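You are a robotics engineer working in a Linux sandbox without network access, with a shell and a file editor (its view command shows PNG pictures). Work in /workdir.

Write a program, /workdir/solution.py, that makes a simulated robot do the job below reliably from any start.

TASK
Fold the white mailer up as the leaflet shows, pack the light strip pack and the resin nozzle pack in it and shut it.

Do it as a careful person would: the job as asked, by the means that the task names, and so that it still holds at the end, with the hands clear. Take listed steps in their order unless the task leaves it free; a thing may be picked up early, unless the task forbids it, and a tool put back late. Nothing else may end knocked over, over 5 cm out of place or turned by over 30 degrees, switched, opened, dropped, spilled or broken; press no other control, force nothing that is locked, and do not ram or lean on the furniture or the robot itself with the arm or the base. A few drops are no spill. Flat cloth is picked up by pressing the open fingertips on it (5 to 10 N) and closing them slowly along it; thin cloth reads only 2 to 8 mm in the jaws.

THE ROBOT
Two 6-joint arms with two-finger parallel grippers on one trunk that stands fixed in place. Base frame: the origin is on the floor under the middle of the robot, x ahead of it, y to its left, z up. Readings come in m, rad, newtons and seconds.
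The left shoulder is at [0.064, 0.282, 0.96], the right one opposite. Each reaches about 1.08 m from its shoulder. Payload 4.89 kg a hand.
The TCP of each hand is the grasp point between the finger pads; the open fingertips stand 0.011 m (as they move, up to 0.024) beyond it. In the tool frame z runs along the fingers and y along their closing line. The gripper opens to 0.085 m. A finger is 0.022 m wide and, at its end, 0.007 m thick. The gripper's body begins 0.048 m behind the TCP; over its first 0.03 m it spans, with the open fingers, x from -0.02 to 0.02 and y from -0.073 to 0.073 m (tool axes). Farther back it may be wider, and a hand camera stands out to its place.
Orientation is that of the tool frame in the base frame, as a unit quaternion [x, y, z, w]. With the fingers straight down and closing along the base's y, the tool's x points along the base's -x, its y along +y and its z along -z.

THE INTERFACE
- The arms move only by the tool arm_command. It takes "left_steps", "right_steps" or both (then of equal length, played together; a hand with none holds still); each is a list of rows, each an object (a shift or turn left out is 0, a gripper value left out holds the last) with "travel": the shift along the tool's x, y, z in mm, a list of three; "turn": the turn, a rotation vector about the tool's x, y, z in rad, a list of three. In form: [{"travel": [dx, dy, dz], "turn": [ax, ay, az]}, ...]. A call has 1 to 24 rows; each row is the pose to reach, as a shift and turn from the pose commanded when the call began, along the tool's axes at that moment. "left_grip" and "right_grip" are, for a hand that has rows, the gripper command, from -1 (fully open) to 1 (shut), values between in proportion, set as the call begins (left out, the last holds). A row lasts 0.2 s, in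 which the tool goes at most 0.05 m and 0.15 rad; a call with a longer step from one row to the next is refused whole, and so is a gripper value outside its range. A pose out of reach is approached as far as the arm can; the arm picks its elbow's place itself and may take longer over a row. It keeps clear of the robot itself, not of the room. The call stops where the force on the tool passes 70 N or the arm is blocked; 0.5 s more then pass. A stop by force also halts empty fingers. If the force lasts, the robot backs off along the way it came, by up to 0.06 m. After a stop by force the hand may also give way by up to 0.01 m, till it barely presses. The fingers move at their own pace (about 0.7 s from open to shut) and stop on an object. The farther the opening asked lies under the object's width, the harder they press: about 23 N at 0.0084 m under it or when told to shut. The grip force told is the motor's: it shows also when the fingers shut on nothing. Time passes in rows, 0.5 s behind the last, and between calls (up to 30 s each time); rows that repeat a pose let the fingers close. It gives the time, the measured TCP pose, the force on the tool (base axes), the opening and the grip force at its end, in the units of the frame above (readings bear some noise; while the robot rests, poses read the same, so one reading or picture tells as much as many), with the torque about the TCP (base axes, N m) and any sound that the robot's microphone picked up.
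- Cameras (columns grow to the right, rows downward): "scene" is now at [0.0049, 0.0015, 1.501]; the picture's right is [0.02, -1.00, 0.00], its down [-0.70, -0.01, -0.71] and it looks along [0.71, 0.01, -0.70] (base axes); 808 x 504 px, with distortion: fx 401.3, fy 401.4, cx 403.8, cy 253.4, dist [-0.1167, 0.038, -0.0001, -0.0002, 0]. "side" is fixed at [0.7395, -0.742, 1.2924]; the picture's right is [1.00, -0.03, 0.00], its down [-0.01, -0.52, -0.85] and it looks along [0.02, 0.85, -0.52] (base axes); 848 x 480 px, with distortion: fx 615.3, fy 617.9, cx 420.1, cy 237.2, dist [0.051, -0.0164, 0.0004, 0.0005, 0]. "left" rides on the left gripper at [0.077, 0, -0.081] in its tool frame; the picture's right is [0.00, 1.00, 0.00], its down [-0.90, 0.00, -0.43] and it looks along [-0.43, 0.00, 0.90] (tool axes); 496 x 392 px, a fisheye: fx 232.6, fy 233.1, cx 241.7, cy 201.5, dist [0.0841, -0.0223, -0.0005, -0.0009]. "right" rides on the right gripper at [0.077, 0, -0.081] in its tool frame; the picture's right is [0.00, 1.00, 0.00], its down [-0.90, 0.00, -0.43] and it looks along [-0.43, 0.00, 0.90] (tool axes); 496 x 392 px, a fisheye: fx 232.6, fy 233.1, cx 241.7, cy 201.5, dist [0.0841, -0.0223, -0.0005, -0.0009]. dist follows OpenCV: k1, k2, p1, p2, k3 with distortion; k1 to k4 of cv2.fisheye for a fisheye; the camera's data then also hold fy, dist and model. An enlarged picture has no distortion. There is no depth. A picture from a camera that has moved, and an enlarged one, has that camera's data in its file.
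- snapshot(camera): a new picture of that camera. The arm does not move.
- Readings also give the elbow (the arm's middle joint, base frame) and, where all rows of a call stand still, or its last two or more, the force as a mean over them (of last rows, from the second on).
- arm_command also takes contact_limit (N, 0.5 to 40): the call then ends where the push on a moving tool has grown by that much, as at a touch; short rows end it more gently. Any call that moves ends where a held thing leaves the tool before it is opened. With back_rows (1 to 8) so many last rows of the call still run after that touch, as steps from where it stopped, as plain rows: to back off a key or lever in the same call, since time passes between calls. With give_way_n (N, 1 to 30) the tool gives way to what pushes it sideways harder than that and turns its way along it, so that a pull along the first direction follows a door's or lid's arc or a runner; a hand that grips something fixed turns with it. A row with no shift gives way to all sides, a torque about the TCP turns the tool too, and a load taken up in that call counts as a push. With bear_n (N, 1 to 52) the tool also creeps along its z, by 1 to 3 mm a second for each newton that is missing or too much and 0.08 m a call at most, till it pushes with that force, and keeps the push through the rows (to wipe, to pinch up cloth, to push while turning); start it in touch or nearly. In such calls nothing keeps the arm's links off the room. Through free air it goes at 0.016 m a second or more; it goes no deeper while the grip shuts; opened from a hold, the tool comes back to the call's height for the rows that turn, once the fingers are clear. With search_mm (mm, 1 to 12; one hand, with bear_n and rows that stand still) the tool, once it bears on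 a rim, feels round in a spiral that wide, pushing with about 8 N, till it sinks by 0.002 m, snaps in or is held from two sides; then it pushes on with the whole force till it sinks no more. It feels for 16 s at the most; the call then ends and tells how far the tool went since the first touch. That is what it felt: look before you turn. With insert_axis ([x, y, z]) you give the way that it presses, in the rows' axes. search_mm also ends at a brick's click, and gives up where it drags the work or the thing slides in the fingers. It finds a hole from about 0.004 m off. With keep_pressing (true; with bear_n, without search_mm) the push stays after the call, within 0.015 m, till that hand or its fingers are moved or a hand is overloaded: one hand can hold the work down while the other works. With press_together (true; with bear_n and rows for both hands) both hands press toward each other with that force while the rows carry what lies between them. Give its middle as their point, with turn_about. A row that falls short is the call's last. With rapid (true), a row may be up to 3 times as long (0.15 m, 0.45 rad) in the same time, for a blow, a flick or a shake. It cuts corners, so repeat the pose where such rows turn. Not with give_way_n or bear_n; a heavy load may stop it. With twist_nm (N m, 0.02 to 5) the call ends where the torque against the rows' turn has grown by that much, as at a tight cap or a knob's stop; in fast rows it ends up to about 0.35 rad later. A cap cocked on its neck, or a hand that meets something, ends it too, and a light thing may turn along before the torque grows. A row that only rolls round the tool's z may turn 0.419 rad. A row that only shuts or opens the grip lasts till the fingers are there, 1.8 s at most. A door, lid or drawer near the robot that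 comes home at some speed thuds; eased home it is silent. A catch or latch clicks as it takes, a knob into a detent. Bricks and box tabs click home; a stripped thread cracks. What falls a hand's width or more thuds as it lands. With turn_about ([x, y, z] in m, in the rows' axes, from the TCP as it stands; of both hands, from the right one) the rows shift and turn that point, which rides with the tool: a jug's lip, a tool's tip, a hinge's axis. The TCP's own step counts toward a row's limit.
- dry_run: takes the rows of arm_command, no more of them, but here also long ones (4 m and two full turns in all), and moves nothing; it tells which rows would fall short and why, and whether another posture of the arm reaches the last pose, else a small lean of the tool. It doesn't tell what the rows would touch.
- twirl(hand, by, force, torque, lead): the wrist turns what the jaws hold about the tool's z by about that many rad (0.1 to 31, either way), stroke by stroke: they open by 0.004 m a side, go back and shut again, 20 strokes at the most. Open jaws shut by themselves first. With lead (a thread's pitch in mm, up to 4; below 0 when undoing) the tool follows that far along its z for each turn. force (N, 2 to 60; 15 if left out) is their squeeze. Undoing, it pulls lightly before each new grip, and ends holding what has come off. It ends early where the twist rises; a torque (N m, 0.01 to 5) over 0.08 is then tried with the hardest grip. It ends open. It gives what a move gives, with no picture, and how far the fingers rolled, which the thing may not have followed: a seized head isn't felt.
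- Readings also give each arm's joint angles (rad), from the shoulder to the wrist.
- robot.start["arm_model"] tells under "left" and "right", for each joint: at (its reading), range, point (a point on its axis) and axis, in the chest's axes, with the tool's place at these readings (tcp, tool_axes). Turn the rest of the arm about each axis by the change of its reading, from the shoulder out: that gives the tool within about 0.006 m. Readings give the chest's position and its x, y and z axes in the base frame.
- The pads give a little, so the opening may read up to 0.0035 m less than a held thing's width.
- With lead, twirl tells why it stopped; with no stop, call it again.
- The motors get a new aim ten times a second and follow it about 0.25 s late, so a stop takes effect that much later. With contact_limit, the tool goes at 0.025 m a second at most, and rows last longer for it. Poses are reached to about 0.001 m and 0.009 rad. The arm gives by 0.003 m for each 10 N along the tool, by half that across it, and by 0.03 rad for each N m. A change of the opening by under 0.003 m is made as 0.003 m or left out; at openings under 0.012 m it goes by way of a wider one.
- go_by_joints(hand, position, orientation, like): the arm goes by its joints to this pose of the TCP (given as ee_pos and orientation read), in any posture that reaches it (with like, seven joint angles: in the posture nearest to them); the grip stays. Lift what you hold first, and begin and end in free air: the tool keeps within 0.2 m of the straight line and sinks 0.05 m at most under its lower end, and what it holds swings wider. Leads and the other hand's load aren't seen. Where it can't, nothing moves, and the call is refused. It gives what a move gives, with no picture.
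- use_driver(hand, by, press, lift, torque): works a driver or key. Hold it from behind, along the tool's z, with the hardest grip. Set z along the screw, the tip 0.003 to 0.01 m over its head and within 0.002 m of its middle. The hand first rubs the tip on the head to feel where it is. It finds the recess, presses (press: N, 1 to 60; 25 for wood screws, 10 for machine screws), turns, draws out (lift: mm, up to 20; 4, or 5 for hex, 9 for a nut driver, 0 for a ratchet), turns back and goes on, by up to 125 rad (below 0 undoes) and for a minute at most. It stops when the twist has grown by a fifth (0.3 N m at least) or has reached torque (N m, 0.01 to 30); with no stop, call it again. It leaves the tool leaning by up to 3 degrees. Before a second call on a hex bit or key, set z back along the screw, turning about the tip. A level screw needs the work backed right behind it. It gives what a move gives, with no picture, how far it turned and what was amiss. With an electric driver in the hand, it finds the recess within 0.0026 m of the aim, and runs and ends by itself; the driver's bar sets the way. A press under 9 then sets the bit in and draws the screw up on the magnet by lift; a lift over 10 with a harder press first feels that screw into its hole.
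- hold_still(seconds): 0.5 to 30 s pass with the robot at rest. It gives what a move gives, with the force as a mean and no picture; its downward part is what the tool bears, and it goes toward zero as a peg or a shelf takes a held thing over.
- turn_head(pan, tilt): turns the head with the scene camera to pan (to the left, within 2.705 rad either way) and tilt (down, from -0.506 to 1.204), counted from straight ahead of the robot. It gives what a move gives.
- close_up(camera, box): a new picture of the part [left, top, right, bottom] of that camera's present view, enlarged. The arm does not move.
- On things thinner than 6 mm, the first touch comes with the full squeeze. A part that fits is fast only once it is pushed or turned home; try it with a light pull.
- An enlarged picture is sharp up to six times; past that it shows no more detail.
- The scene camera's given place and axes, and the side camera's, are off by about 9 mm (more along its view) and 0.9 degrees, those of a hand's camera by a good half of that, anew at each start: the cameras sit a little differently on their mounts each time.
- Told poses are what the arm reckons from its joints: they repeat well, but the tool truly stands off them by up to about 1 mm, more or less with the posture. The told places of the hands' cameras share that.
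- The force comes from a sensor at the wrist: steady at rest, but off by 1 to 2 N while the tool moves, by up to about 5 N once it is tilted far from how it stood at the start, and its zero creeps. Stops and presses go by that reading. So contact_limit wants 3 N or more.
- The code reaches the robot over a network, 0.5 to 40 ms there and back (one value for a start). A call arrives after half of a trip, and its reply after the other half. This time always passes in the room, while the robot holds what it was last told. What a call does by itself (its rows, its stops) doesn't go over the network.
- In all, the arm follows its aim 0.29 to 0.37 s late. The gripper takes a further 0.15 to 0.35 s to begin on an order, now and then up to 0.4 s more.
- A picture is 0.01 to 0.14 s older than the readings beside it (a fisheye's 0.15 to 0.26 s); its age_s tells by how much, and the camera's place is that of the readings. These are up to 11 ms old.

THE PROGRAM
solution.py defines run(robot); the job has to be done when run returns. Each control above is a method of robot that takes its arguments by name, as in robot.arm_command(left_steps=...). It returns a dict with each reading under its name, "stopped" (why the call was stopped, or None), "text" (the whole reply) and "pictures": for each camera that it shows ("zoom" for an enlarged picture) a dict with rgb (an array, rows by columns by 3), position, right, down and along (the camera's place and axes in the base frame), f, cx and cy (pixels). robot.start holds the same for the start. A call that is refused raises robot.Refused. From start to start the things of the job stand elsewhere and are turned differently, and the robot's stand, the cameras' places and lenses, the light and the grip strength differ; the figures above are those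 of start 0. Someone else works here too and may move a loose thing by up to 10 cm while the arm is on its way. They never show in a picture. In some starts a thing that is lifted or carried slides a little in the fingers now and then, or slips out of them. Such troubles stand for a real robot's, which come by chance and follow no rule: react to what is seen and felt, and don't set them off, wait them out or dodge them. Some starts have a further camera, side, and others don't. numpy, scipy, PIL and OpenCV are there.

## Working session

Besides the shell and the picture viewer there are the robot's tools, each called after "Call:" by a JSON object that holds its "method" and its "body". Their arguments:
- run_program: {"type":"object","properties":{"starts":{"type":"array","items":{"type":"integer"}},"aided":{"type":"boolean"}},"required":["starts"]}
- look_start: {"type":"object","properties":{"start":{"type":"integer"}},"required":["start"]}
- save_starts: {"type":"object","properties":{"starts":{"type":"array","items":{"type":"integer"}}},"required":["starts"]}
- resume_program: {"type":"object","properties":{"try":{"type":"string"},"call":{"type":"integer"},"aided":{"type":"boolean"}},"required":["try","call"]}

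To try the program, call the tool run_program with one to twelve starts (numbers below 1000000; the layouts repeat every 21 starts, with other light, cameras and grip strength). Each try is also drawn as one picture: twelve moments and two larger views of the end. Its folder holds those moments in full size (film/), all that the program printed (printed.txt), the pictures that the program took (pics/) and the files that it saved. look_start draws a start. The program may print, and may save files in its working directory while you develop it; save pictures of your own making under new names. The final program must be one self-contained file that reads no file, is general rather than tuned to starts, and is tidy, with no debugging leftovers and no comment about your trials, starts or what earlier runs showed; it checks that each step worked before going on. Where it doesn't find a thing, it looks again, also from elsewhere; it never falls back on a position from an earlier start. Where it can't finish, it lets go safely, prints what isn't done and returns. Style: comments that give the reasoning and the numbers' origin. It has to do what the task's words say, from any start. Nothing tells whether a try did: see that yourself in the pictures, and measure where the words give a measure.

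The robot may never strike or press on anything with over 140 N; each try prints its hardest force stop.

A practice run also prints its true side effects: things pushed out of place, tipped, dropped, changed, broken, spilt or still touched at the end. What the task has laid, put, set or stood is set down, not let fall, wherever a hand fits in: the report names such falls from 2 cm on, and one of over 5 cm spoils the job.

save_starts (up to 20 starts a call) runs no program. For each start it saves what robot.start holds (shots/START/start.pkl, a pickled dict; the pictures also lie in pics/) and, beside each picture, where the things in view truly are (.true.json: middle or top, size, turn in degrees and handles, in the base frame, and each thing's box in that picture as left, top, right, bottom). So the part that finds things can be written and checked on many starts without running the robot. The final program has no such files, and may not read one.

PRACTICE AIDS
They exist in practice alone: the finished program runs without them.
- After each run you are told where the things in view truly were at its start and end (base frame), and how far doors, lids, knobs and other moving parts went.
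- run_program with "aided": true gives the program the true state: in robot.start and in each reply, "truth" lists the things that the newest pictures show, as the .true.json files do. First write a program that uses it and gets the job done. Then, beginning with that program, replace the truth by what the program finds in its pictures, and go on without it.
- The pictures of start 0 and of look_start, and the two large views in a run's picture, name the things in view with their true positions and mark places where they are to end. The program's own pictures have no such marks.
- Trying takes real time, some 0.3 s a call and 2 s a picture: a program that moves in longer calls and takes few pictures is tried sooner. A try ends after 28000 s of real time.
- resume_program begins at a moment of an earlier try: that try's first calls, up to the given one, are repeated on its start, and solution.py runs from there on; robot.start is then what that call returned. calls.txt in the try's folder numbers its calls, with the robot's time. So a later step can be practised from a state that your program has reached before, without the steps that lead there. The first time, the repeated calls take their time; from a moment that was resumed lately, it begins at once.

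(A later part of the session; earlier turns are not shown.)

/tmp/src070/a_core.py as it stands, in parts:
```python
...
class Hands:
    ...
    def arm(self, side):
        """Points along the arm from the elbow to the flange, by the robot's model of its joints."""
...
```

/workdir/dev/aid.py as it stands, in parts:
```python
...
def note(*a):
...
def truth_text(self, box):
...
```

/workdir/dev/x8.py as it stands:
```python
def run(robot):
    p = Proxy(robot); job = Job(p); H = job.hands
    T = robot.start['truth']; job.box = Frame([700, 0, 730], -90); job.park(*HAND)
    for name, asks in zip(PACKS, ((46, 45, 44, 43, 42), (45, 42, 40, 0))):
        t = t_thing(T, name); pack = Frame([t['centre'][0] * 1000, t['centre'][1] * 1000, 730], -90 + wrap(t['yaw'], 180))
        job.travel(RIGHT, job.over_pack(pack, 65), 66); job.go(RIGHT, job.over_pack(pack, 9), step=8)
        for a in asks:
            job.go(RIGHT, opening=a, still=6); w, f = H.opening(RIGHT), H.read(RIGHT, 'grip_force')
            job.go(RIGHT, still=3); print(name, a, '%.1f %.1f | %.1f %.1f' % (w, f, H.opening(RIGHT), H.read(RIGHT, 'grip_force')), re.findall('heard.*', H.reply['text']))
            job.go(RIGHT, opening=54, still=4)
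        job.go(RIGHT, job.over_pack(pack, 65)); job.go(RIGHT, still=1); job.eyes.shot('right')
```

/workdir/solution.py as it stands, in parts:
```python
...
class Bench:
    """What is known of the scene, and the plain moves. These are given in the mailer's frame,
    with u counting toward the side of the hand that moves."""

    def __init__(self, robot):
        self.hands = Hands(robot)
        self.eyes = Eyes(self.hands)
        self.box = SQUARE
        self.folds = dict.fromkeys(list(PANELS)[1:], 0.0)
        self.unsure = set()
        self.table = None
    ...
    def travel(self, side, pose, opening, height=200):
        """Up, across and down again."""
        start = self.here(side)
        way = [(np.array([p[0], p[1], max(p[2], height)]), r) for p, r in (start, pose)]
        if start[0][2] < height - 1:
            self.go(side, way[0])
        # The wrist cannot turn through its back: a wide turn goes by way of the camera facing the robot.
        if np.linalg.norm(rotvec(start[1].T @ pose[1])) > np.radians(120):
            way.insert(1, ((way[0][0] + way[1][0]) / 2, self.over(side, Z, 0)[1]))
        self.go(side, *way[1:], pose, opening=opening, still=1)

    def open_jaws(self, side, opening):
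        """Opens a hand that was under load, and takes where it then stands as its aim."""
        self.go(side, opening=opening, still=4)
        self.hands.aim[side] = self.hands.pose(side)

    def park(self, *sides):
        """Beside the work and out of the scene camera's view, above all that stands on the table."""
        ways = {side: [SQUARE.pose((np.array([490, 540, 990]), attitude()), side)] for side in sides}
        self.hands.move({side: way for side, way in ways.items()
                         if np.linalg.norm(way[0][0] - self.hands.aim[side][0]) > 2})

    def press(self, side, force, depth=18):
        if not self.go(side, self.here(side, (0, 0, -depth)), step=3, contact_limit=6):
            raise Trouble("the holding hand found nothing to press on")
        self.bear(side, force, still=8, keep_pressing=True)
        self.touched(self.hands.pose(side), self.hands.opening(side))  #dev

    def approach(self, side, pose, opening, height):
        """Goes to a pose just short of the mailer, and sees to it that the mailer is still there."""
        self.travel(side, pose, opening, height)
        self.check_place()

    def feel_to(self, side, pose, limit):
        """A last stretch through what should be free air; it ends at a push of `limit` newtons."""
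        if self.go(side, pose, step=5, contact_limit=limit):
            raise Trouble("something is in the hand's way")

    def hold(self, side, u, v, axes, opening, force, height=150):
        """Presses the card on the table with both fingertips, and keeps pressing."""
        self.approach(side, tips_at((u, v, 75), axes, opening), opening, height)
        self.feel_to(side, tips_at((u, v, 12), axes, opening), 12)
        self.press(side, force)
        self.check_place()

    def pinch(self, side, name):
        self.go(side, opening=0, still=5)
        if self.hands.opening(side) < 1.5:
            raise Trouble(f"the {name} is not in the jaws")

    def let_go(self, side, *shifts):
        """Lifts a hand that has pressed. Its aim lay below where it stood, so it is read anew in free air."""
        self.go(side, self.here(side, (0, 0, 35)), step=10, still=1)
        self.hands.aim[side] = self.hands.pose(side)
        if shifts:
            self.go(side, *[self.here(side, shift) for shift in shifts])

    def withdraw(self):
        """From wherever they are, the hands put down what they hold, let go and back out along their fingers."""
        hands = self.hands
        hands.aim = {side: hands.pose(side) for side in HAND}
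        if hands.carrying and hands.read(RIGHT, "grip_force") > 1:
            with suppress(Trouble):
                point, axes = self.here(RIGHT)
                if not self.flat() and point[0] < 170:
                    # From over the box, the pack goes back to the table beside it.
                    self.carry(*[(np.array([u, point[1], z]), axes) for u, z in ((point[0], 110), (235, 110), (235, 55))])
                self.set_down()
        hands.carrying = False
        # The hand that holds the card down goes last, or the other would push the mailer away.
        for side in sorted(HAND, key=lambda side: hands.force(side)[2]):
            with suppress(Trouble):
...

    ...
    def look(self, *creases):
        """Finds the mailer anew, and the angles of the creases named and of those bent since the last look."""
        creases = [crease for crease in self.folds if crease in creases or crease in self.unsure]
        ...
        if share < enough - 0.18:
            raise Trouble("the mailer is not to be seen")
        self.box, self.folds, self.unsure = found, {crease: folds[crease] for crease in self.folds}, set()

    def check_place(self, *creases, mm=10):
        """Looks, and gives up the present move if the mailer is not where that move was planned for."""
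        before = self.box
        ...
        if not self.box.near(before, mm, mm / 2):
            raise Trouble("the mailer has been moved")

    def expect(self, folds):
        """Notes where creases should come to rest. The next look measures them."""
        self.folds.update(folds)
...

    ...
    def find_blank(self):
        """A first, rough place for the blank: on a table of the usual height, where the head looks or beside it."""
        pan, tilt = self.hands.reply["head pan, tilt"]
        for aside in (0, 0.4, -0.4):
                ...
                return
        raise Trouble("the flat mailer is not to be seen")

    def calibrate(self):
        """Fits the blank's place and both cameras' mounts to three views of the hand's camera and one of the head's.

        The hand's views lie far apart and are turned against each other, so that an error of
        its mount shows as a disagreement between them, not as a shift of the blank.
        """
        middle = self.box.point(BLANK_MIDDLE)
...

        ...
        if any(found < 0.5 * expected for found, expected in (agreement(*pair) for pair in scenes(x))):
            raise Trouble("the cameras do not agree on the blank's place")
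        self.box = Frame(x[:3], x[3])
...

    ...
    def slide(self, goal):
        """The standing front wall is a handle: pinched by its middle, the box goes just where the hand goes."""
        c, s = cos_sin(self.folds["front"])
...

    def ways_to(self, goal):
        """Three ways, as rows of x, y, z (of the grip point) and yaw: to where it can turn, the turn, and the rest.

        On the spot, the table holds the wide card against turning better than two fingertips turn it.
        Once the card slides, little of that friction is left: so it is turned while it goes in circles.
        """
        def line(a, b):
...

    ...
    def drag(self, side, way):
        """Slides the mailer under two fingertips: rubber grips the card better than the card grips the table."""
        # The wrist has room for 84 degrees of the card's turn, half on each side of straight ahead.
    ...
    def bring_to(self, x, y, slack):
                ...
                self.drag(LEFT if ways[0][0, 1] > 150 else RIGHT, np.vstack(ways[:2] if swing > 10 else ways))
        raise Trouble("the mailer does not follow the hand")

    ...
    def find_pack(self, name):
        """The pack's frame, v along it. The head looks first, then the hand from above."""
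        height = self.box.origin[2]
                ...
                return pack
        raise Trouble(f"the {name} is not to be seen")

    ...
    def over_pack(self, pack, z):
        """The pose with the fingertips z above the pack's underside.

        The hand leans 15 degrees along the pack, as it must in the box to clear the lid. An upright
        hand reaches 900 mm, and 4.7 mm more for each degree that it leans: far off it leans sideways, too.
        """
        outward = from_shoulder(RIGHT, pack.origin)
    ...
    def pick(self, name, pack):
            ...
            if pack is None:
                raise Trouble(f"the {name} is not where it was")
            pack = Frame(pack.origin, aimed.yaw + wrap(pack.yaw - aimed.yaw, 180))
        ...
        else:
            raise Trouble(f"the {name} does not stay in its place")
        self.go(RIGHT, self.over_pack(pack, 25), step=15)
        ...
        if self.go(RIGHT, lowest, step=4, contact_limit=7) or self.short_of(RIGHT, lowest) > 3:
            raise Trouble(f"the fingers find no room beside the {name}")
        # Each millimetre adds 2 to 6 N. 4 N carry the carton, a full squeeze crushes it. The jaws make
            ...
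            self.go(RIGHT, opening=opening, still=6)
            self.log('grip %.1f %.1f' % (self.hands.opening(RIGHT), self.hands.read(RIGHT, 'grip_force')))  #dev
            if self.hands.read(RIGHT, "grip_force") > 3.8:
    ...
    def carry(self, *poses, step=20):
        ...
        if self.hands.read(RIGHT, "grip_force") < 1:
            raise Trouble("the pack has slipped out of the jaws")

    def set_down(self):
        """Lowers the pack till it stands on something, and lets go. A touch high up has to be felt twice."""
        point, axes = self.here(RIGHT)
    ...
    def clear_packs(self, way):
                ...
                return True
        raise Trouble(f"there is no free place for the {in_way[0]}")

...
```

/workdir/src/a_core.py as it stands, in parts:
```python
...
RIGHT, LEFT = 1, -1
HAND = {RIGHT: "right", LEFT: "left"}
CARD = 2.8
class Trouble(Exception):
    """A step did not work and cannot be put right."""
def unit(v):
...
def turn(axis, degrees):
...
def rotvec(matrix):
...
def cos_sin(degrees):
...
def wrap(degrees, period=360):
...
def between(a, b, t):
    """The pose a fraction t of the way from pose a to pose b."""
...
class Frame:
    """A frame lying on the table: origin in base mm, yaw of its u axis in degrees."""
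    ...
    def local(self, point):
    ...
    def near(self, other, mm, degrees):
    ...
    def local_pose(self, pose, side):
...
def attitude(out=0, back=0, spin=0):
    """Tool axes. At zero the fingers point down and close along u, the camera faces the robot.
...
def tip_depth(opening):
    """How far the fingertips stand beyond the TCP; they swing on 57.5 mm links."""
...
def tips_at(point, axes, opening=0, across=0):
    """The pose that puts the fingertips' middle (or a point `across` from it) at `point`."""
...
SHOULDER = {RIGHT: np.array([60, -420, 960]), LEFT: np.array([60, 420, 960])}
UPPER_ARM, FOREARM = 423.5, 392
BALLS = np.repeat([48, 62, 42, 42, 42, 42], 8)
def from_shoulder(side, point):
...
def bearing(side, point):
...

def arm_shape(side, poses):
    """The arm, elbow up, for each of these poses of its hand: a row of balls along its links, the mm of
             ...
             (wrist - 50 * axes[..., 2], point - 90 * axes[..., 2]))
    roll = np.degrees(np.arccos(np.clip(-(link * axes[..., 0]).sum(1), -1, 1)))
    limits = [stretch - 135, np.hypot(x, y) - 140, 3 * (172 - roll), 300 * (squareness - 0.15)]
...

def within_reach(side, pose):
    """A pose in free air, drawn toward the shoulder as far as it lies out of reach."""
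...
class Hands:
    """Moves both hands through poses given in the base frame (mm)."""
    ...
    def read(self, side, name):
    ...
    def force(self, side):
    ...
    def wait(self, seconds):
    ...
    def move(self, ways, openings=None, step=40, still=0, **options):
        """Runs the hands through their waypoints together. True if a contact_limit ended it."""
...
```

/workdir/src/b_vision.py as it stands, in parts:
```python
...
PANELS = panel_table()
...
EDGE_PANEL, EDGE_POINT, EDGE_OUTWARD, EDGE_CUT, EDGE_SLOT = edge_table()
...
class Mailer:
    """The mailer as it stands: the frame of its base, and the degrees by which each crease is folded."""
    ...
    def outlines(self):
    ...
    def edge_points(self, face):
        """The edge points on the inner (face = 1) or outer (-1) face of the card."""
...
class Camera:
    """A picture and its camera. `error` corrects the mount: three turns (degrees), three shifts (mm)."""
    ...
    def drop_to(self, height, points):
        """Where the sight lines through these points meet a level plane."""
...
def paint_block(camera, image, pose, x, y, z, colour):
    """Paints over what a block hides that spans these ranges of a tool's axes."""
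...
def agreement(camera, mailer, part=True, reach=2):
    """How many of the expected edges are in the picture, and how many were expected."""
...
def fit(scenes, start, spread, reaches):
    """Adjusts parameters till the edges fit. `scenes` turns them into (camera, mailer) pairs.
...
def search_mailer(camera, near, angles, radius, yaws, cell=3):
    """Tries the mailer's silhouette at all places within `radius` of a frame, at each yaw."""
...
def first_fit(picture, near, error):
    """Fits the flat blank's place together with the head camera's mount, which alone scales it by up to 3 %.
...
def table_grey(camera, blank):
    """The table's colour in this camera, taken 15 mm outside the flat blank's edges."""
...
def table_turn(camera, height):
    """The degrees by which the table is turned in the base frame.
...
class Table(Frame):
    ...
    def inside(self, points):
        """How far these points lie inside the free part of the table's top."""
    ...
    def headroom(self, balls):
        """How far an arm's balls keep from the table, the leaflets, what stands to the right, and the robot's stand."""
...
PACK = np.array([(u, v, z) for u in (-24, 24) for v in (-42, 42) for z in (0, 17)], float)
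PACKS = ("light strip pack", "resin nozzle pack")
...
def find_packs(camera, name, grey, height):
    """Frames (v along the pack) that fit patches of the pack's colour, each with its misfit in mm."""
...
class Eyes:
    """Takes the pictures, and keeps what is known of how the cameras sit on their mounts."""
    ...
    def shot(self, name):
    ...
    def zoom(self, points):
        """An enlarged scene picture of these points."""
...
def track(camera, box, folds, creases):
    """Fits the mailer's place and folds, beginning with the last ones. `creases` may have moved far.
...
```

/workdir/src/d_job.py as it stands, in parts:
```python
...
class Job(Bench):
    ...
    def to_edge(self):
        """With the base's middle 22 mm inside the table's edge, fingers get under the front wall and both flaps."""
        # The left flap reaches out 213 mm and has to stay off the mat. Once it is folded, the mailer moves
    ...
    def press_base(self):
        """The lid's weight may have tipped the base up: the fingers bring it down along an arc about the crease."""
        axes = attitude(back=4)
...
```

View /tmp/o.png

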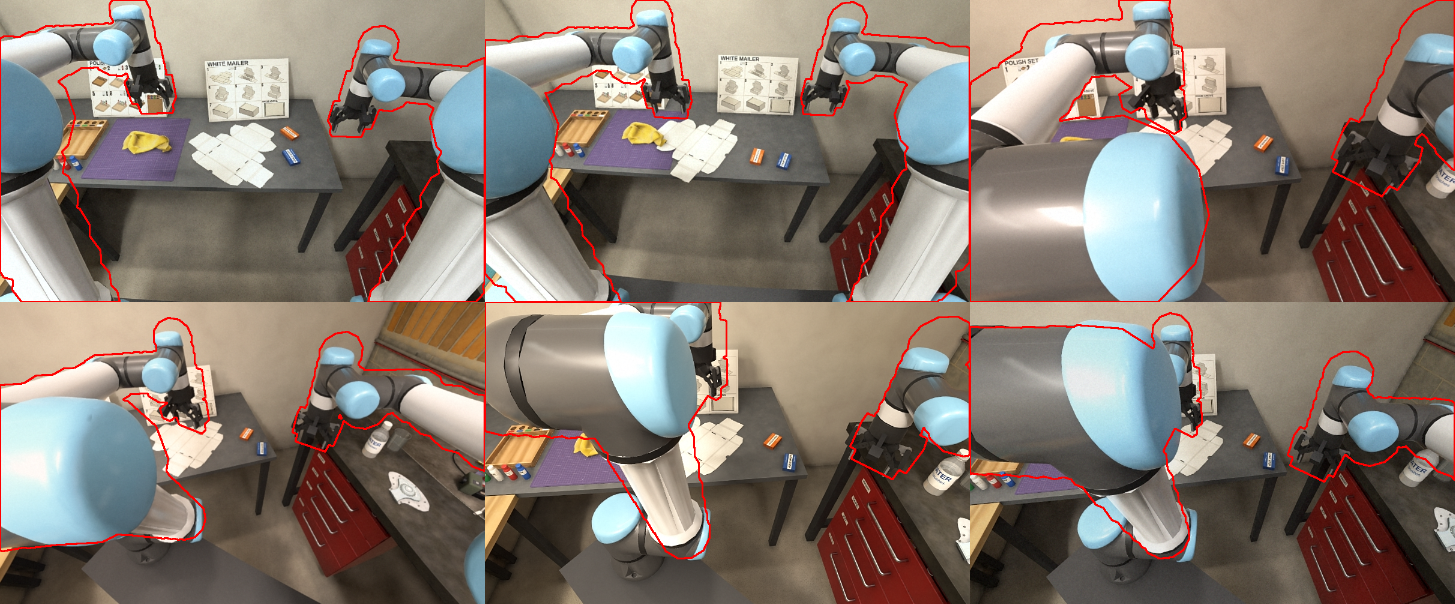

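```bash
cd /workdir && python3 - <<'E'
s=open('src/a_core.py').read()
old=s[s.index("    roll = np.degrees(np.arccos("):s.index("def within_reach")]
new='''    balls = np.concatenate([np.linspace(a, b, 8, axis=1) for a, b in links], axis=1)
    root = np.concatenate([balls[:, :6], 0 * balls[:, :2] + SHOULDER[side] - [0 * Z, 100 * Z]], axis=1)
    roll = np.degrees(np.arccos(np.clip(-(link * axes[..., 0]).sum(1), -1, 1)))
    # The elbow's range, the last joint's 175 degrees, the wrist's dead point, and the wrist meeting its own arm.
    limits = (stretch - 135, 3 * (172 - roll), 300 * (squareness - 0.15), np.hypot(x, y) - 140,
              gaps(balls[:, 24:], root).min((1, 2)) - 115)
    return balls, UPPER_ARM + FOREARM - 6 - stretch, np.min(limits, axis=0)


'''
s=s.replace(old,new)
s=s.replace('''def arm_shape(side''','''def gaps(a, b):
    return np.linalg.norm(a[:, :, None] - b[:, None], axis=-1)


def arm_shape(side''')
open('src/a_core.py','w').write(s)
E
cat > src/c_bench.py <<'E'


# ------------------------------------------------------------------------------------------------
# Looking, holding and shifting

# The usual height of a work table serves till the cameras have measured this one.
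TABLE_HEIGHT = 730
# No point of the flat blank lies farther than 230 mm from this one.
BLANK_MIDDLE = np.array([0, 46, 0])
# With the base's middle this far inside the table's edge, fingers get under the front wall and both flaps.
EDGE = 22

# Where a hand keeps the card still: the point between its fingertips, its axes and its opening.
Hold = namedtuple("Hold", "point axes opening")
# One hand goes through poses while the other keeps a hold, or is free (None).
Stage = namedtuple("Stage", "side poses hold")
BASE_HOLD = Hold((32, 24, CARD), attitude(), 60)


def held(hold, above=0):
    return tips_at(np.add(hold.point, above * Z), hold.axes, hold.opening)


class Bench:
    """What is known of the scene, and the plain moves. These are given in the mailer's frame,
    with u counting toward the side of the hand that moves."""

    def __init__(self, robot):
        self.hands = Hands(robot)
        self.eyes = Eyes(self.hands)
        self.turn = table_turn(self.eyes.shot("scene"), TABLE_HEIGHT)
        # The hand that is nearer the table's right part leads: it measures, carries the packs and shuts the lid.
        self.lead = LEFT if self.turn > 18 else RIGHT
        self.box = Frame(TABLE_HEIGHT * Z, self.turn - 90)
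        self.folds = dict.fromkeys(list(PANELS)[1:], 0.0)
        self.unsure = set()
        self.table = None
        self.loose = {}

    # ---- moving

    def go(self, side, *poses, opening=None, **options):
        way = [within_reach(side, self.box.pose(pose, side)) if pose[0][2] > 90 else self.box.pose(pose, side)
               for pose in poses] or [self.hands.aim[side]]
        return self.hands.move({side: way}, None if opening is None else {side: opening}, **options)

    def here(self, side, shift=(0, 0, 0)):
        point, axes = self.box.local_pose(self.hands.aim[side], side)
        return point + shift, axes

    def short_of(self, side, pose):
        return np.linalg.norm(self.box.local_pose(self.hands.pose(side), side)[0] - pose[0])

    def facing(self, side, place):
        """A frame on the table at this place (base frame) whose v axis points away from the hand's shoulder."""
        return Frame([*place[:2], self.box.origin[2]], bearing(side, place) - 90)

    def over(self, side, place, height):
        """The pose with the fingertips this high over a place on the table (base frame)."""
        pose = self.facing(side, place).pose(tips_at(height * Z, attitude(back=-15), 40), side)
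        return self.box.local_pose(pose, side)

    def bear(self, side, force, *poses, **options):
        down = self.hands.aim[side][1].T @ -Z
        self.go(side, *poses, bear_n=force, insert_axis=down.tolist(), **options)

    def across(self, side, start, end):
        """The wrist cannot turn through its back: a wide turn goes by way of the camera facing the shoulder."""
        if np.linalg.norm(rotvec(start[1].T @ end[1])) < np.radians(110):
            return [end]
        middle = between(start, end, 0.5)
        return [(middle[0], self.over(side, self.box.pose(middle, side)[0], 0)[1]), end]

    def travel(self, side, pose, opening, height=200):
        """Up, across and down again."""
        start, end = ((np.r_[point[:2], max(point[2], height)], axes) for point, axes in (self.here(side), pose))
        if self.here(side)[0][2] < height - 1:
            self.go(side, start)
        self.go(side, *self.across(side, start, end), pose, opening=opening, still=1)

    def open_jaws(self, side, opening):
        """Opens a hand that was under load, and takes where it then stands as its aim."""
        self.go(side, opening=opening, still=4)
        self.hands.aim[side] = self.hands.pose(side)

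    def park(self, *sides):
        """Beside the work and out of the scene camera's view, above all that stands on the table."""
        ways = {}
        for side in sides:
            # Where the robot stands turned, the arm nearer the table has to swing that much farther aside.
            aside = 16 + max(-side * self.turn, 0)
            frame = Frame(SHOULDER[side], self.turn - 90 - side * aside)
            place = self.box.local_pose(frame.pose((np.array([0, 450, 30]), attitude()), side), side)
            if np.linalg.norm(place[0] - self.here(side)[0]) > 2:
                ways[side] = [self.box.pose(pose, side) for pose in self.across(side, self.here(side), place)]
        self.hands.move(ways)

    def press(self, side, force, depth=18):
        if not self.go(side, self.here(side, (0, 0, -depth)), step=3, contact_limit=6):
            raise Trouble("the holding hand found nothing to press on")
        self.bear(side, force, still=8, keep_pressing=True)
        self.touched(self.hands.pose(side), self.hands.opening(side))  #dev

    def approach(self, side, pose, opening, height):
        """Goes to a pose just short of the mailer, and sees to it that the mailer is still there."""
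        self.travel(side, pose, opening, height)
        self.check_place()

    def feel_to(self, side, pose, limit):
        """A last stretch through what should be free air; it ends at a push of `limit` newtons."""
        if self.go(side, pose, step=5, contact_limit=limit):
            raise Trouble("something is in the hand's way")

    def hold(self, side, hold, force, height=150):
        """Presses the card on the table with both fingertips, and keeps pressing."""
        self.approach(side, held(hold, max(75 - hold.point[2], 25)), hold.opening, height)
        self.feel_to(side, held(hold, 10), 12)
        self.press(side, force, depth=22)
        self.check_place()

    def press_base(self, side, force):
        """The lid's weight may have tipped the base up: the fingers bring it down along an arc about the crease."""
        arc = [held(BASE_HOLD._replace(point=(32, 65 - 42 * c, 3 + 42 * s))) for c, s in map(cos_sin, (60, 45, 30, 12))]
        self.travel(side, (arc[0][0] + 40 * Z, arc[0][1]), BASE_HOLD.opening, height=220)
        self.go(side, *arc, step=6)
        self.press(side, force)
        self.check_place("back", mm=20)

    def pinch(self, side, name):
        self.go(side, opening=0, still=5)
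        if self.hands.opening(side) < 1.5:
            raise Trouble(f"the {name} is not in the jaws")

    def let_go(self, side, *shifts):
        """Lifts a hand that has pressed. Its aim lay below where it stood, so it is read anew in free air."""
        self.go(side, self.here(side, (0, 0, 35)), step=10, still=1)
        self.hands.aim[side] = self.hands.pose(side)
        if shifts:
            self.go(side, *[self.here(side, shift) for shift in shifts])

    def withdraw(self):
        """From wherever they are, the hands put down what they hold, let go and back out along their fingers."""
        hands = self.hands
        hands.aim = {side: hands.pose(side) for side in HAND}
        if hands.carrying and hands.read(self.lead, "grip_force") > 1:
            with suppress(Trouble):
                (u, v, _), axes = self.here(self.lead)
                if not self.flat() and np.hypot(u, v) < 170:
                    # From over the box, the pack goes back to the table beside it.
                    self.carry(*[(np.array(point), axes) for point in ((u, v, 110), (235, v, 110), (235, v, 55))])
                self.set_down()
        hands.carrying = False
        # The hand that holds the card down goes last, or the other would push the mailer away.
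        for side in sorted(HAND, key=lambda side: hands.force(side)[2]):
            with suppress(Trouble):
                self.open_jaws(side, min(hands.opening(side) + 16, 85))
                point, axes = self.here(side)
                if point[2] < 240:
                    point = point - 70 * axes[:, 2]
                    self.go(side, (point, axes), (np.r_[point[:2], max(point[2], 200)], axes), step=20)
        with suppress(Trouble):
            self.park(*HAND)
            hands.wait(0.5)
        hands.aim = {side: hands.pose(side) for side in HAND}

    # ---- looking

    def look(self, *creases):
        """Finds the mailer anew, and the angles of the creases named and of those bent since the last look."""
        creases = [crease for crease in self.folds if crease in creases or crease in self.unsure]
        # Taken end for end, the flat blank still fits 70 % of its edges; a wrong place of the box fits 40 %.
        enough = 0.8 if self.flat() else 0.68
        box, results = self.box, []
        for reach, swing in ((0, 0), (150, 45), (200, 180)):
            if reach:
                yaws = self.box.yaw + np.arange(-swing, swing, 5)
                box = search_mailer(self.eyes.shot("scene"), self.box, self.folds, reach, yaws)
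            camera = self.eyes.zoom(np.vstack(Mailer(box, self.folds).outlines()))
            if not reach and agreement(camera, Mailer(box, self.folds))[1] < 60:
                # An elbow is in the way. The hands go on by feel, and the next look makes up for this one.
                note('  hidden #%d' % self.hands.robot.n, agreement(camera, Mailer(box, self.folds)), truth_text(self, box))  #dev
                return
            results.append(track(camera, box, self.folds, creases))
            if results[-1][0] < 0.8 and 5 < self.folds["back"] < 50:
                # Half creased, the blank may have tipped over on its lid, with the base in the air.
                results.append(track(camera, box, {**self.folds, "base": self.folds["back"]}, creases))
            share, found, folds = max(results, key=lambda result: result[0])
            self.seen(camera, creases, found, folds, share)  #dev
            if share > enough:
                break
        # A weaker fit counts only as the best of all three searches.
        if share < enough - 0.18:
            raise Trouble("the mailer is not to be seen")
        self.box, self.folds, self.unsure = found, {crease: folds[crease] for crease in self.folds}, set()

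    def check_place(self, *creases, mm=10):
        """Looks, and gives up the present move if the mailer is not where that move was planned for."""
        before = self.box
        self.look(*creases)
        if not self.box.near(before, mm, mm / 2):
            raise Trouble("the mailer has been moved")

    def expect(self, folds):
        """Notes where creases should come to rest. The next look measures them."""
        self.folds.update(folds)
        self.unsure.update(folds)

    def flat(self):
        return self.folds["front"] < 20 and self.folds["back"] < 8

    def find_blank(self):
        """A first, rough place for the blank: where the head looks, or beside it."""
        pan, tilt = self.hands.reply["head pan, tilt"]
        for aside in (0, 0.4, -0.4):
            if aside:
                self.hands.robot.turn_head(pan=pan + aside, tilt=tilt)
            camera = self.eyes.shot("scene")
            centre = camera.drop_to(TABLE_HEIGHT, camera.position + camera.axes[:, 2])
            box = search_mailer(camera, Frame(centre, 0), {}, 350, range(0, 360, 5))
            picture = self.eyes.zoom(np.vstack(Mailer(box, {}).outlines())).picture
            share, box, error = first_fit(picture, box, self.eyes.errors["scene"])
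            if share > 0.78:
                self.box, self.eyes.errors["scene"] = box, error
                return
        raise Trouble("the flat mailer is not to be seen")

    def calibrate(self):
        """Fits the blank's place and both cameras' mounts to three views of the hand's camera and one of the head's.

        The hand's views lie far apart and are turned against each other, so that an error of
        its mount shows as a disagreement between them, not as a shift of the blank.
        """
        side, name = self.lead, HAND[self.lead]
        over = self.facing(side, self.box.point(BLANK_MIDDLE))
        first = self.eyes.zoom(np.vstack(Mailer(self.box, {}).outlines()))
        pictures = []
        for place, axes in (((100, -50, 170), attitude(out=15, back=-15, spin=80)),
                            ((-70, -50, 180), attitude(back=-15, spin=-80)), ((0, -90, 170), attitude(back=-15))):
            self.travel(side, self.box.local_pose(over.pose((np.array(place), axes), side), side), 85, 0)
            self.go(side, still=1)
            pictures.append(self.eyes.shot(name).picture)
        self.park(side)
        self.look()
        share, before, _ = track(first, self.box, {}, [])
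        if share < 0.6 or not self.box.near(before, 3, 1):
            raise Trouble("the mailer has been moved")
        rough = search_mailer(Camera(pictures[-1], self.eyes.errors[name]), self.box, {}, 45,
                              self.box.yaw + np.arange(-4, 5, 2), cell=2)
        scene_error = self.eyes.errors["scene"] + np.r_[0, 0, 0, (rough.origin - self.box.origin) @ first.axes]

        def scenes(x):
            cameras = [Camera(picture, x[4:10]) for picture in pictures] + [Camera(first.picture, x[10:])]
            return list(product(cameras, [Mailer(Frame(x[:3], x[3]), {})]))

        spread = [10, 10, 15, 3] + [0.5] * 3 + [4] * 3 + [0.9] * 3 + [12] * 3
        x = fit(scenes, np.r_[rough.origin, rough.yaw, self.eyes.errors[name], scene_error], spread,
                (14, 14, 8, 5, 3, 2, 2))
        self.calibrated(pictures, first, x, scenes)  #dev
        if any(found < 0.5 * expected for found, expected in (agreement(*pair) for pair in scenes(x))):
            raise Trouble("the cameras do not agree on the blank's place")
        self.box = Frame(x[:3], x[3])
        self.eyes.errors.update({name: x[4:10], "scene": x[10:]})
        if not self.eyes.greys:
            self.eyes.greys = {name: table_grey(*scenes(x)[2]), "scene": table_grey(*scenes(x)[3])}

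    # ---- choosing where to work

    def arm_room(self, frame, stages):
        """The least room (mm) that the arms have in these stages of work, with the mailer in this frame."""
        room = []
        for side, poses, hold in stages:
            arms = [arm_shape(side, [frame.pose(pose, side) for pose in poses])]
            if hold:
                arms.append(arm_shape(-side, [frame.pose(held(hold, 20), -side)]))
                room.append((gaps(arms[0][0], arms[1][0]) - BALLS[:, None] - BALLS).min())
            room += [min(self.table.headroom(balls), *stretch, *limits) for balls, stretch, limits in arms]
        return min(room)

    def station(self, ways, skew=None, carried=()):
        """Shifts the mailer till there is room for one of these ways (lists of stages), and tells for which.

        With `skew`, it has to lie at the table's edge, square to within so many degrees.
        The table has to be under its middle, under each hold and under the points `carried`.
        """
        table = self.table

        def rooms(frame):
            off_mat = table.left - 4 - table.local(frame.point(lying))[:, 1].max()
            for way in ways:
                pressed = [np.multiply(hold.point, (-side, 1, 0)) for side, _, hold in way if hold]
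                room = min(off_mat, 5 * (table.inside(frame.point([-7 * V, *pressed, *carried])) - 10))
                yield room if room < 0 else min(room, self.arm_room(frame, way))

        def best_place():
            """The place nearest to square, by the edge and next to the mat that has 20 mm of room, else the roomiest."""
            grid = product([0] if skew else range(0, 101, 20), range(-135, 400, 15), [0] if skew else range(-75, 76, 15))
            best = 0, None
            for ahead, aside, swing in sorted(grid, key=lambda row: np.abs(row) @ (0.5, 1, 4)):
                frame = table.place(table.front + EDGE + ahead, table.left - 238 - aside, swing)
                best = max(best, (max(rooms(frame)), frame), key=lambda pair: pair[0])
                if best[0] > 20:
                    break
            if best[1] is None:
                raise Trouble("there is no place on the table where both arms can do this")
            note('  goal', (table.local(best[1].origin) - [table.front, table.left, 0])[:2], round(best[1].yaw - table.yaw + 90), np.array(list(rooms(best[1]))))  #dev
            return best[1]

        self.park(*HAND)
        goal = None
        for _ in range(12):
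            self.look()
            lying = np.vstack(Mailer(Frame(0 * Z, 0), self.folds).outlines())
            lying = lying[lying[:, 2] < 10]
            room = np.array(list(rooms(self.box)))
            at_edge = self.box.near(table.place(table.front + EDGE, table.local(self.box.origin)[1]), 3.5, skew or 0)
            if room.max() > 0 and (at_edge or not skew):
                note('  station', (table.local(self.box.origin) - [table.front, table.left, 0])[:2], '%.1f' % wrap(self.box.yaw - table.yaw + 90), room)  #dev
                return np.minimum(room, 8).argmax()
            goal = goal or best_place()
            self.shift(goal)
        raise Trouble("the mailer does not follow the hand")

    # ---- shifting the mailer

    def shift(self, goal):
        """One move toward this place, or of a pack that is in the way."""
        if self.folds["back"] > 60:
            ends = [np.r_[frame.point(-54 * V), self.box.yaw + wrap(frame.yaw - self.box.yaw)] for frame in (self.box, goal)]
            if not self.clear_packs([frame_at(row, -54 * V) for row in np.linspace(*ends, 20)]):
                self.slide(goal)
            return
        ways = self.ways_to(goal)
        if self.clear_packs([frame_at(row, self.grip_point()) for row in np.vstack(ways)]):
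            return
        # How far a wide turn came out has to be seen before the mailer goes near the edge.
        self.drag(np.vstack(ways[:2] if abs(wrap(goal.yaw - self.box.yaw)) > 10 else ways))

    def handier(self, room):
        """The leading hand, unless it is cramped and the other is less so."""
        return max((self.lead, -self.lead), key=lambda side: min(room(side), 10))

    def slide(self, goal):
        """The standing front wall is a handle: pinched by its middle, the box goes just where the hand goes."""
        c, s = cos_sin(self.folds["front"])
        axes = attitude(back=self.folds["front"] - 90, spin=90)
        grip, above = (tips_at((0, -54 - height * c, 1.4 + height * s), axes) for height in (30, 95))
        side = self.handier(lambda side: min(self.arm_room(frame, [Stage(side, [grip, above], None)])
                                             for frame in (self.box, goal)))
        self.approach(side, above, 30, 120)
        self.feel_to(side, grip, 8)
        self.pinch(side, "front wall")
        self.box = goal
        self.go(side, grip, step=12, still=2)
        self.go(side, opening=30, still=4)
        self.go(side, above, (above[0] + [120, 0, 50], axes), step=25)
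        self.park(side)

    def grip_point(self):
        return BLANK_MIDDLE if self.flat() else BASE_HOLD.point[1] * V

    def ways_to(self, goal):
        """Three ways, as rows of x, y, z (of the grip point) and yaw: to where it can turn, the turn, and the rest.

        On the spot, the table holds the wide card against turning better than two fingertips turn it.
        Once the card slides, little of that friction is left: so it is turned while it goes in circles.
        """
        def line(a, b):
            return np.linspace(a, b, 2 + int(np.linalg.norm((b - a)[:2]) / 20))

        table, swing = self.table, wrap(goal.yaw - self.box.yaw)
        start = np.r_[self.box.point(self.grip_point()), self.box.yaw]
        end = goal.point(self.grip_point())
        pivot = start.copy()
        if self.flat() and (abs(swing) > 10 or abs(goal.local(start[:3])[0]) > 30):
            # Here the blank is off the mat, the table carries it all round, and the leaflet's foot is out of its way.
            point = table.point((min(table.front + 185, table.back - 280), table.local(end)[1], 0))
            beyond = max(np.linalg.norm(from_shoulder(self.lead, point)) - 905, 0)
            pivot[:3] = point - 1.2 * beyond * table.axes[:, 0]
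        circles = int(np.ceil((abs(swing) - 0.7) / 12))
        turning = [pivot]
        for t in np.linspace(0, 1, 12 * circles + 1)[1:]:
            c, s = cos_sin(135 + 360 * circles * t)
            turning.append(pivot + np.r_[table.axes @ (14 + 20 * c, -14 + 20 * s, 0), swing * t])
        return line(start, pivot), np.array(turning), line(turning[-1], np.r_[end, turning[-1][3]])

    def drag(self, way):
        """Slides the mailer under two fingertips: rubber grips the card better than the card grips the table."""
        # The wrist has room for 84 degrees of the card's turn, half on each side of straight ahead.
        way = way[np.abs(way[:, 3] - way[0, 3]) <= 84]
        # The pads creep: the card follows by 94 % of the way and two thirds of the turn. The arm gives by 2 mm.
        hand_way = way[0] + (way - way[0]) * [1.06, 1.06, 1, 1.5]
        hand_way[-1, :2] += 2 * unit(way[-1, :2] - way[-2, :2])
        frames = [frame_at(row, self.grip_point()) for row in hand_way]

        def hold(side):
            if not self.flat():
                return BASE_HOLD
            ahead = bearing(side, hand_way[:, :3].mean(0)) - 90 - (hand_way[0, 3] + hand_way[-1, 3]) / 2
            return Hold(BLANK_MIDDLE + CARD * Z, turn(Z, side * wrap(ahead)) @ attitude(back=-15), 85)

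        side = self.handier(lambda side: min(self.arm_room(frame, [Stage(side, [held(hold(side))], None)])
                                             for frame in frames))
        if self.flat():
            self.hold(side, hold(side), 14, height=110)
        else:
            self.press_base(side, 14)
        pose = self.here(side)
        self.bear(side, 14, *[self.box.local_pose(frame.pose(pose, side), side) for frame in frames], step=13, still=3)
        self.box = frame_at(way[-1], self.grip_point())
        self.let_go(side, (0, 0, 70))
        self.park(side)

    # ---- handling the packs

    def find_pack(self, name):
        """The pack's frame, v along it. The head looks first, then the hand from above."""
        table, height = self.table, self.box.origin[2]
        for misfit, pack in find_packs(self.eyes.zoom(table.corners), name, self.eyes.greys["scene"], height):
            if misfit < 3 and table.inside(pack.origin) > -40:
                return pack
        places = [self.loose[name].origin] if name in self.loose else []
        for place in places + [table.point((table.front + ahead, table.right + 170, 0)) for ahead in (100, 280)]:
            self.travel(self.lead, self.over(self.lead, place, 180), 85, height=260)
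            pack = self.pack_under_hand(name, height)
            if pack and table.inside(pack.origin) > -40:
                return pack
        raise Trouble(f"the {name} is not to be seen")

    def pack_under_hand(self, name, height):
        side = self.lead
        self.go(side, still=1)
        camera = self.eyes.shot(HAND[side])
        # Near the pack, the fingers shine in its colour.
        for y in np.outer((1, -1), self.hands.opening(side) / 2 + np.array([-4, 14])):
            paint_block(camera, camera.picture["rgb"], self.hands.pose(side), (-14, 14), y, (-20, 24), (0, 0, 0))
        found = find_packs(camera, name, self.eyes.greys[HAND[side]], height)
        self.pack_seen(camera, name, height, found)  #dev
        return found[0][1] if found and found[0][0] < 3 else None

    def over_pack(self, pack, z):
        """The pose with the fingertips z above the pack's underside.

        The hand leans 15 degrees along the pack, as it must in the box to clear the lid. An upright
        hand reaches 900 mm, and 4.7 mm more for each degree that it leans: far off it leans sideways, too.
        """
        side = self.lead
        outward = from_shoulder(side, pack.origin)
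        across, along, _ = unit(outward) @ pack.axes
        lacking = np.linalg.norm(outward) - 875 - 4.7 * 15 * along
        out = -side * np.sign(across) * np.clip(lacking / 4.7 / max(abs(across), 0.3), 0, 10)
        return self.box.local_pose(pack.pose(tips_at((0, 3, z), attitude(out=out, back=-15), 48), side), side)

    def pick(self, name, pack):
        side = self.lead
        yaw = bearing(side, pack.origin) - 90
        pack = Frame(pack.origin, yaw + wrap(pack.yaw - yaw, 180))
        # The hand's own pictures are the more exact, and show whether the pack is still there on the way down.
        heights, clear = [65, 30], 110 if self.flat() else 260
        for _ in range(8):
            aimed = pack
            self.travel(side, self.over_pack(aimed, heights[0]), 66, height=clear)
            pack = self.pack_under_hand(name, aimed.origin[2])
            if pack is None:
                raise Trouble(f"the {name} is not where it was")
            pack = Frame(pack.origin, aimed.yaw + wrap(pack.yaw - aimed.yaw, 180))
            heights, clear = (heights[1:], 0) if pack.near(aimed, 12, 10) else ([65, 30], 110)
            if not heights:
                break
        else:
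            raise Trouble(f"the {name} does not stay in its place")
        self.go(side, self.over_pack(pack, 25), step=15)
        lowest = self.over_pack(pack, 9)
        if self.go(side, lowest, step=4, contact_limit=7) or self.short_of(side, lowest) > 3:
            raise Trouble(f"the fingers find no room beside the {name}")
        # Each millimetre adds 2 to 6 N. 4 N carry the carton, a full squeeze crushes it. The jaws make
        # no steps under 3 mm, so they open in between.
        for opening in range(46, 39, -1):
            self.go(side, opening=opening, still=6)
            self.log('grip %.1f %.1f' % (self.hands.opening(side), self.hands.read(side, 'grip_force')), side)  #dev
            if self.hands.read(side, "grip_force") > 3.8:
                break
            self.go(side, opening=52, still=4)
        else:
            raise Trouble(f"the {name} is not in the jaws")
        self.hands.carrying = True
        self.carry(self.here(side, (0, 0, 24)), step=8)

    def carry(self, *poses, step=20):
        self.go(self.lead, *poses, step=step)
        if self.hands.read(self.lead, "grip_force") < 1:
            raise Trouble("the pack has slipped out of the jaws")

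    def set_down(self):
        """Lowers the pack till it stands on something, and lets go. A touch high up has to be felt twice."""
        side = self.lead
        point, axes = self.here(side)
        lowest = np.r_[point[:2], 6 + tip_depth(48) * -axes[2, 2]], axes
        for _ in range(2):
            if not self.go(side, lowest, step=4, contact_limit=5) or self.here(side)[0][2] < lowest[0][2] + 8:
                break
        self.hands.carrying = False
        self.go(side, opening=54, still=4)
        self.go(side, (np.r_[point[:2], 110], axes), step=12)

    def clear_packs(self, way):
        """Moves a pack aside that lies in the mailer's way, or where the hands will work. True if it did."""
        if self.flat():
            self.loose = {name: self.find_pack(name) for name in PACKS}
        table, goal = self.table, way[-1]
        edges = Mailer(Frame(0 * Z, 0), self.folds).edge_points(0 * EDGE_PANEL)[EDGE_CUT] * (1, 1, 0)
        now, swept = cKDTree(way[0].point(edges)), cKDTree(np.vstack([frame.point(edges) for frame in way]))

        def room(pack):
            """The flat side flaps end at u = 213 mm, and a hand that leans outward needs 25 mm more."""
            rim = pack.point(np.vstack([PACK[::2], PACK[::2] * [1, 0, 0]]))
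            # A pack that the mailer only leaves behind may lie as close as it likes.
            needed = min(20, now.query(rim)[0].min() - 2)
            return min(swept.query(rim)[0].min() - needed, (np.abs(goal.local(rim)) - (238, 200, np.inf)).max(1).min())

        in_way = [name for name, pack in self.loose.items() if room(pack) < 0]
        if not in_way:
            return False
        spots = [table.place(x, y) for x in np.arange(table.front + 60, table.back - 60, 10)
                 for y in np.arange(table.right + 42, table.local(goal.origin)[1] - 150, 10)]
        spots = [spot for spot in spots if np.linalg.norm(from_shoulder(self.lead, spot.origin)) < 900
                 and room(spot) > 10 and swept.query(spot.point(PACK[::2]))[0].min() > 30]
        for name in sorted(in_way, key=lambda name: table.local(self.loose[name].origin)[1]):
            free = [spot for spot in spots
                    if not any(spot.near(pack, 110, 360) for other, pack in self.loose.items() if other != name)]
            if free:
                pack = self.loose[name]
                spot = min(free, key=lambda spot: np.linalg.norm(spot.origin - pack.origin) - 3 * min(room(spot), 20))
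                self.pick(name, pack if self.flat() else self.find_pack(name))
                self.carry(self.over_pack(spot, 33))
                self.set_down()
                self.loose[name] = spot
                self.park(self.lead)
                return True
        raise Trouble(f"there is no free place for the {in_way[0]}")


def frame_at(row, point):
    """The frame whose `point` lies at a row's x, y and z, turned by the row's yaw."""
    return Frame(row[:3] - turn(Z, row[3]) @ point, row[3])
E
```

```text
(no output)
```

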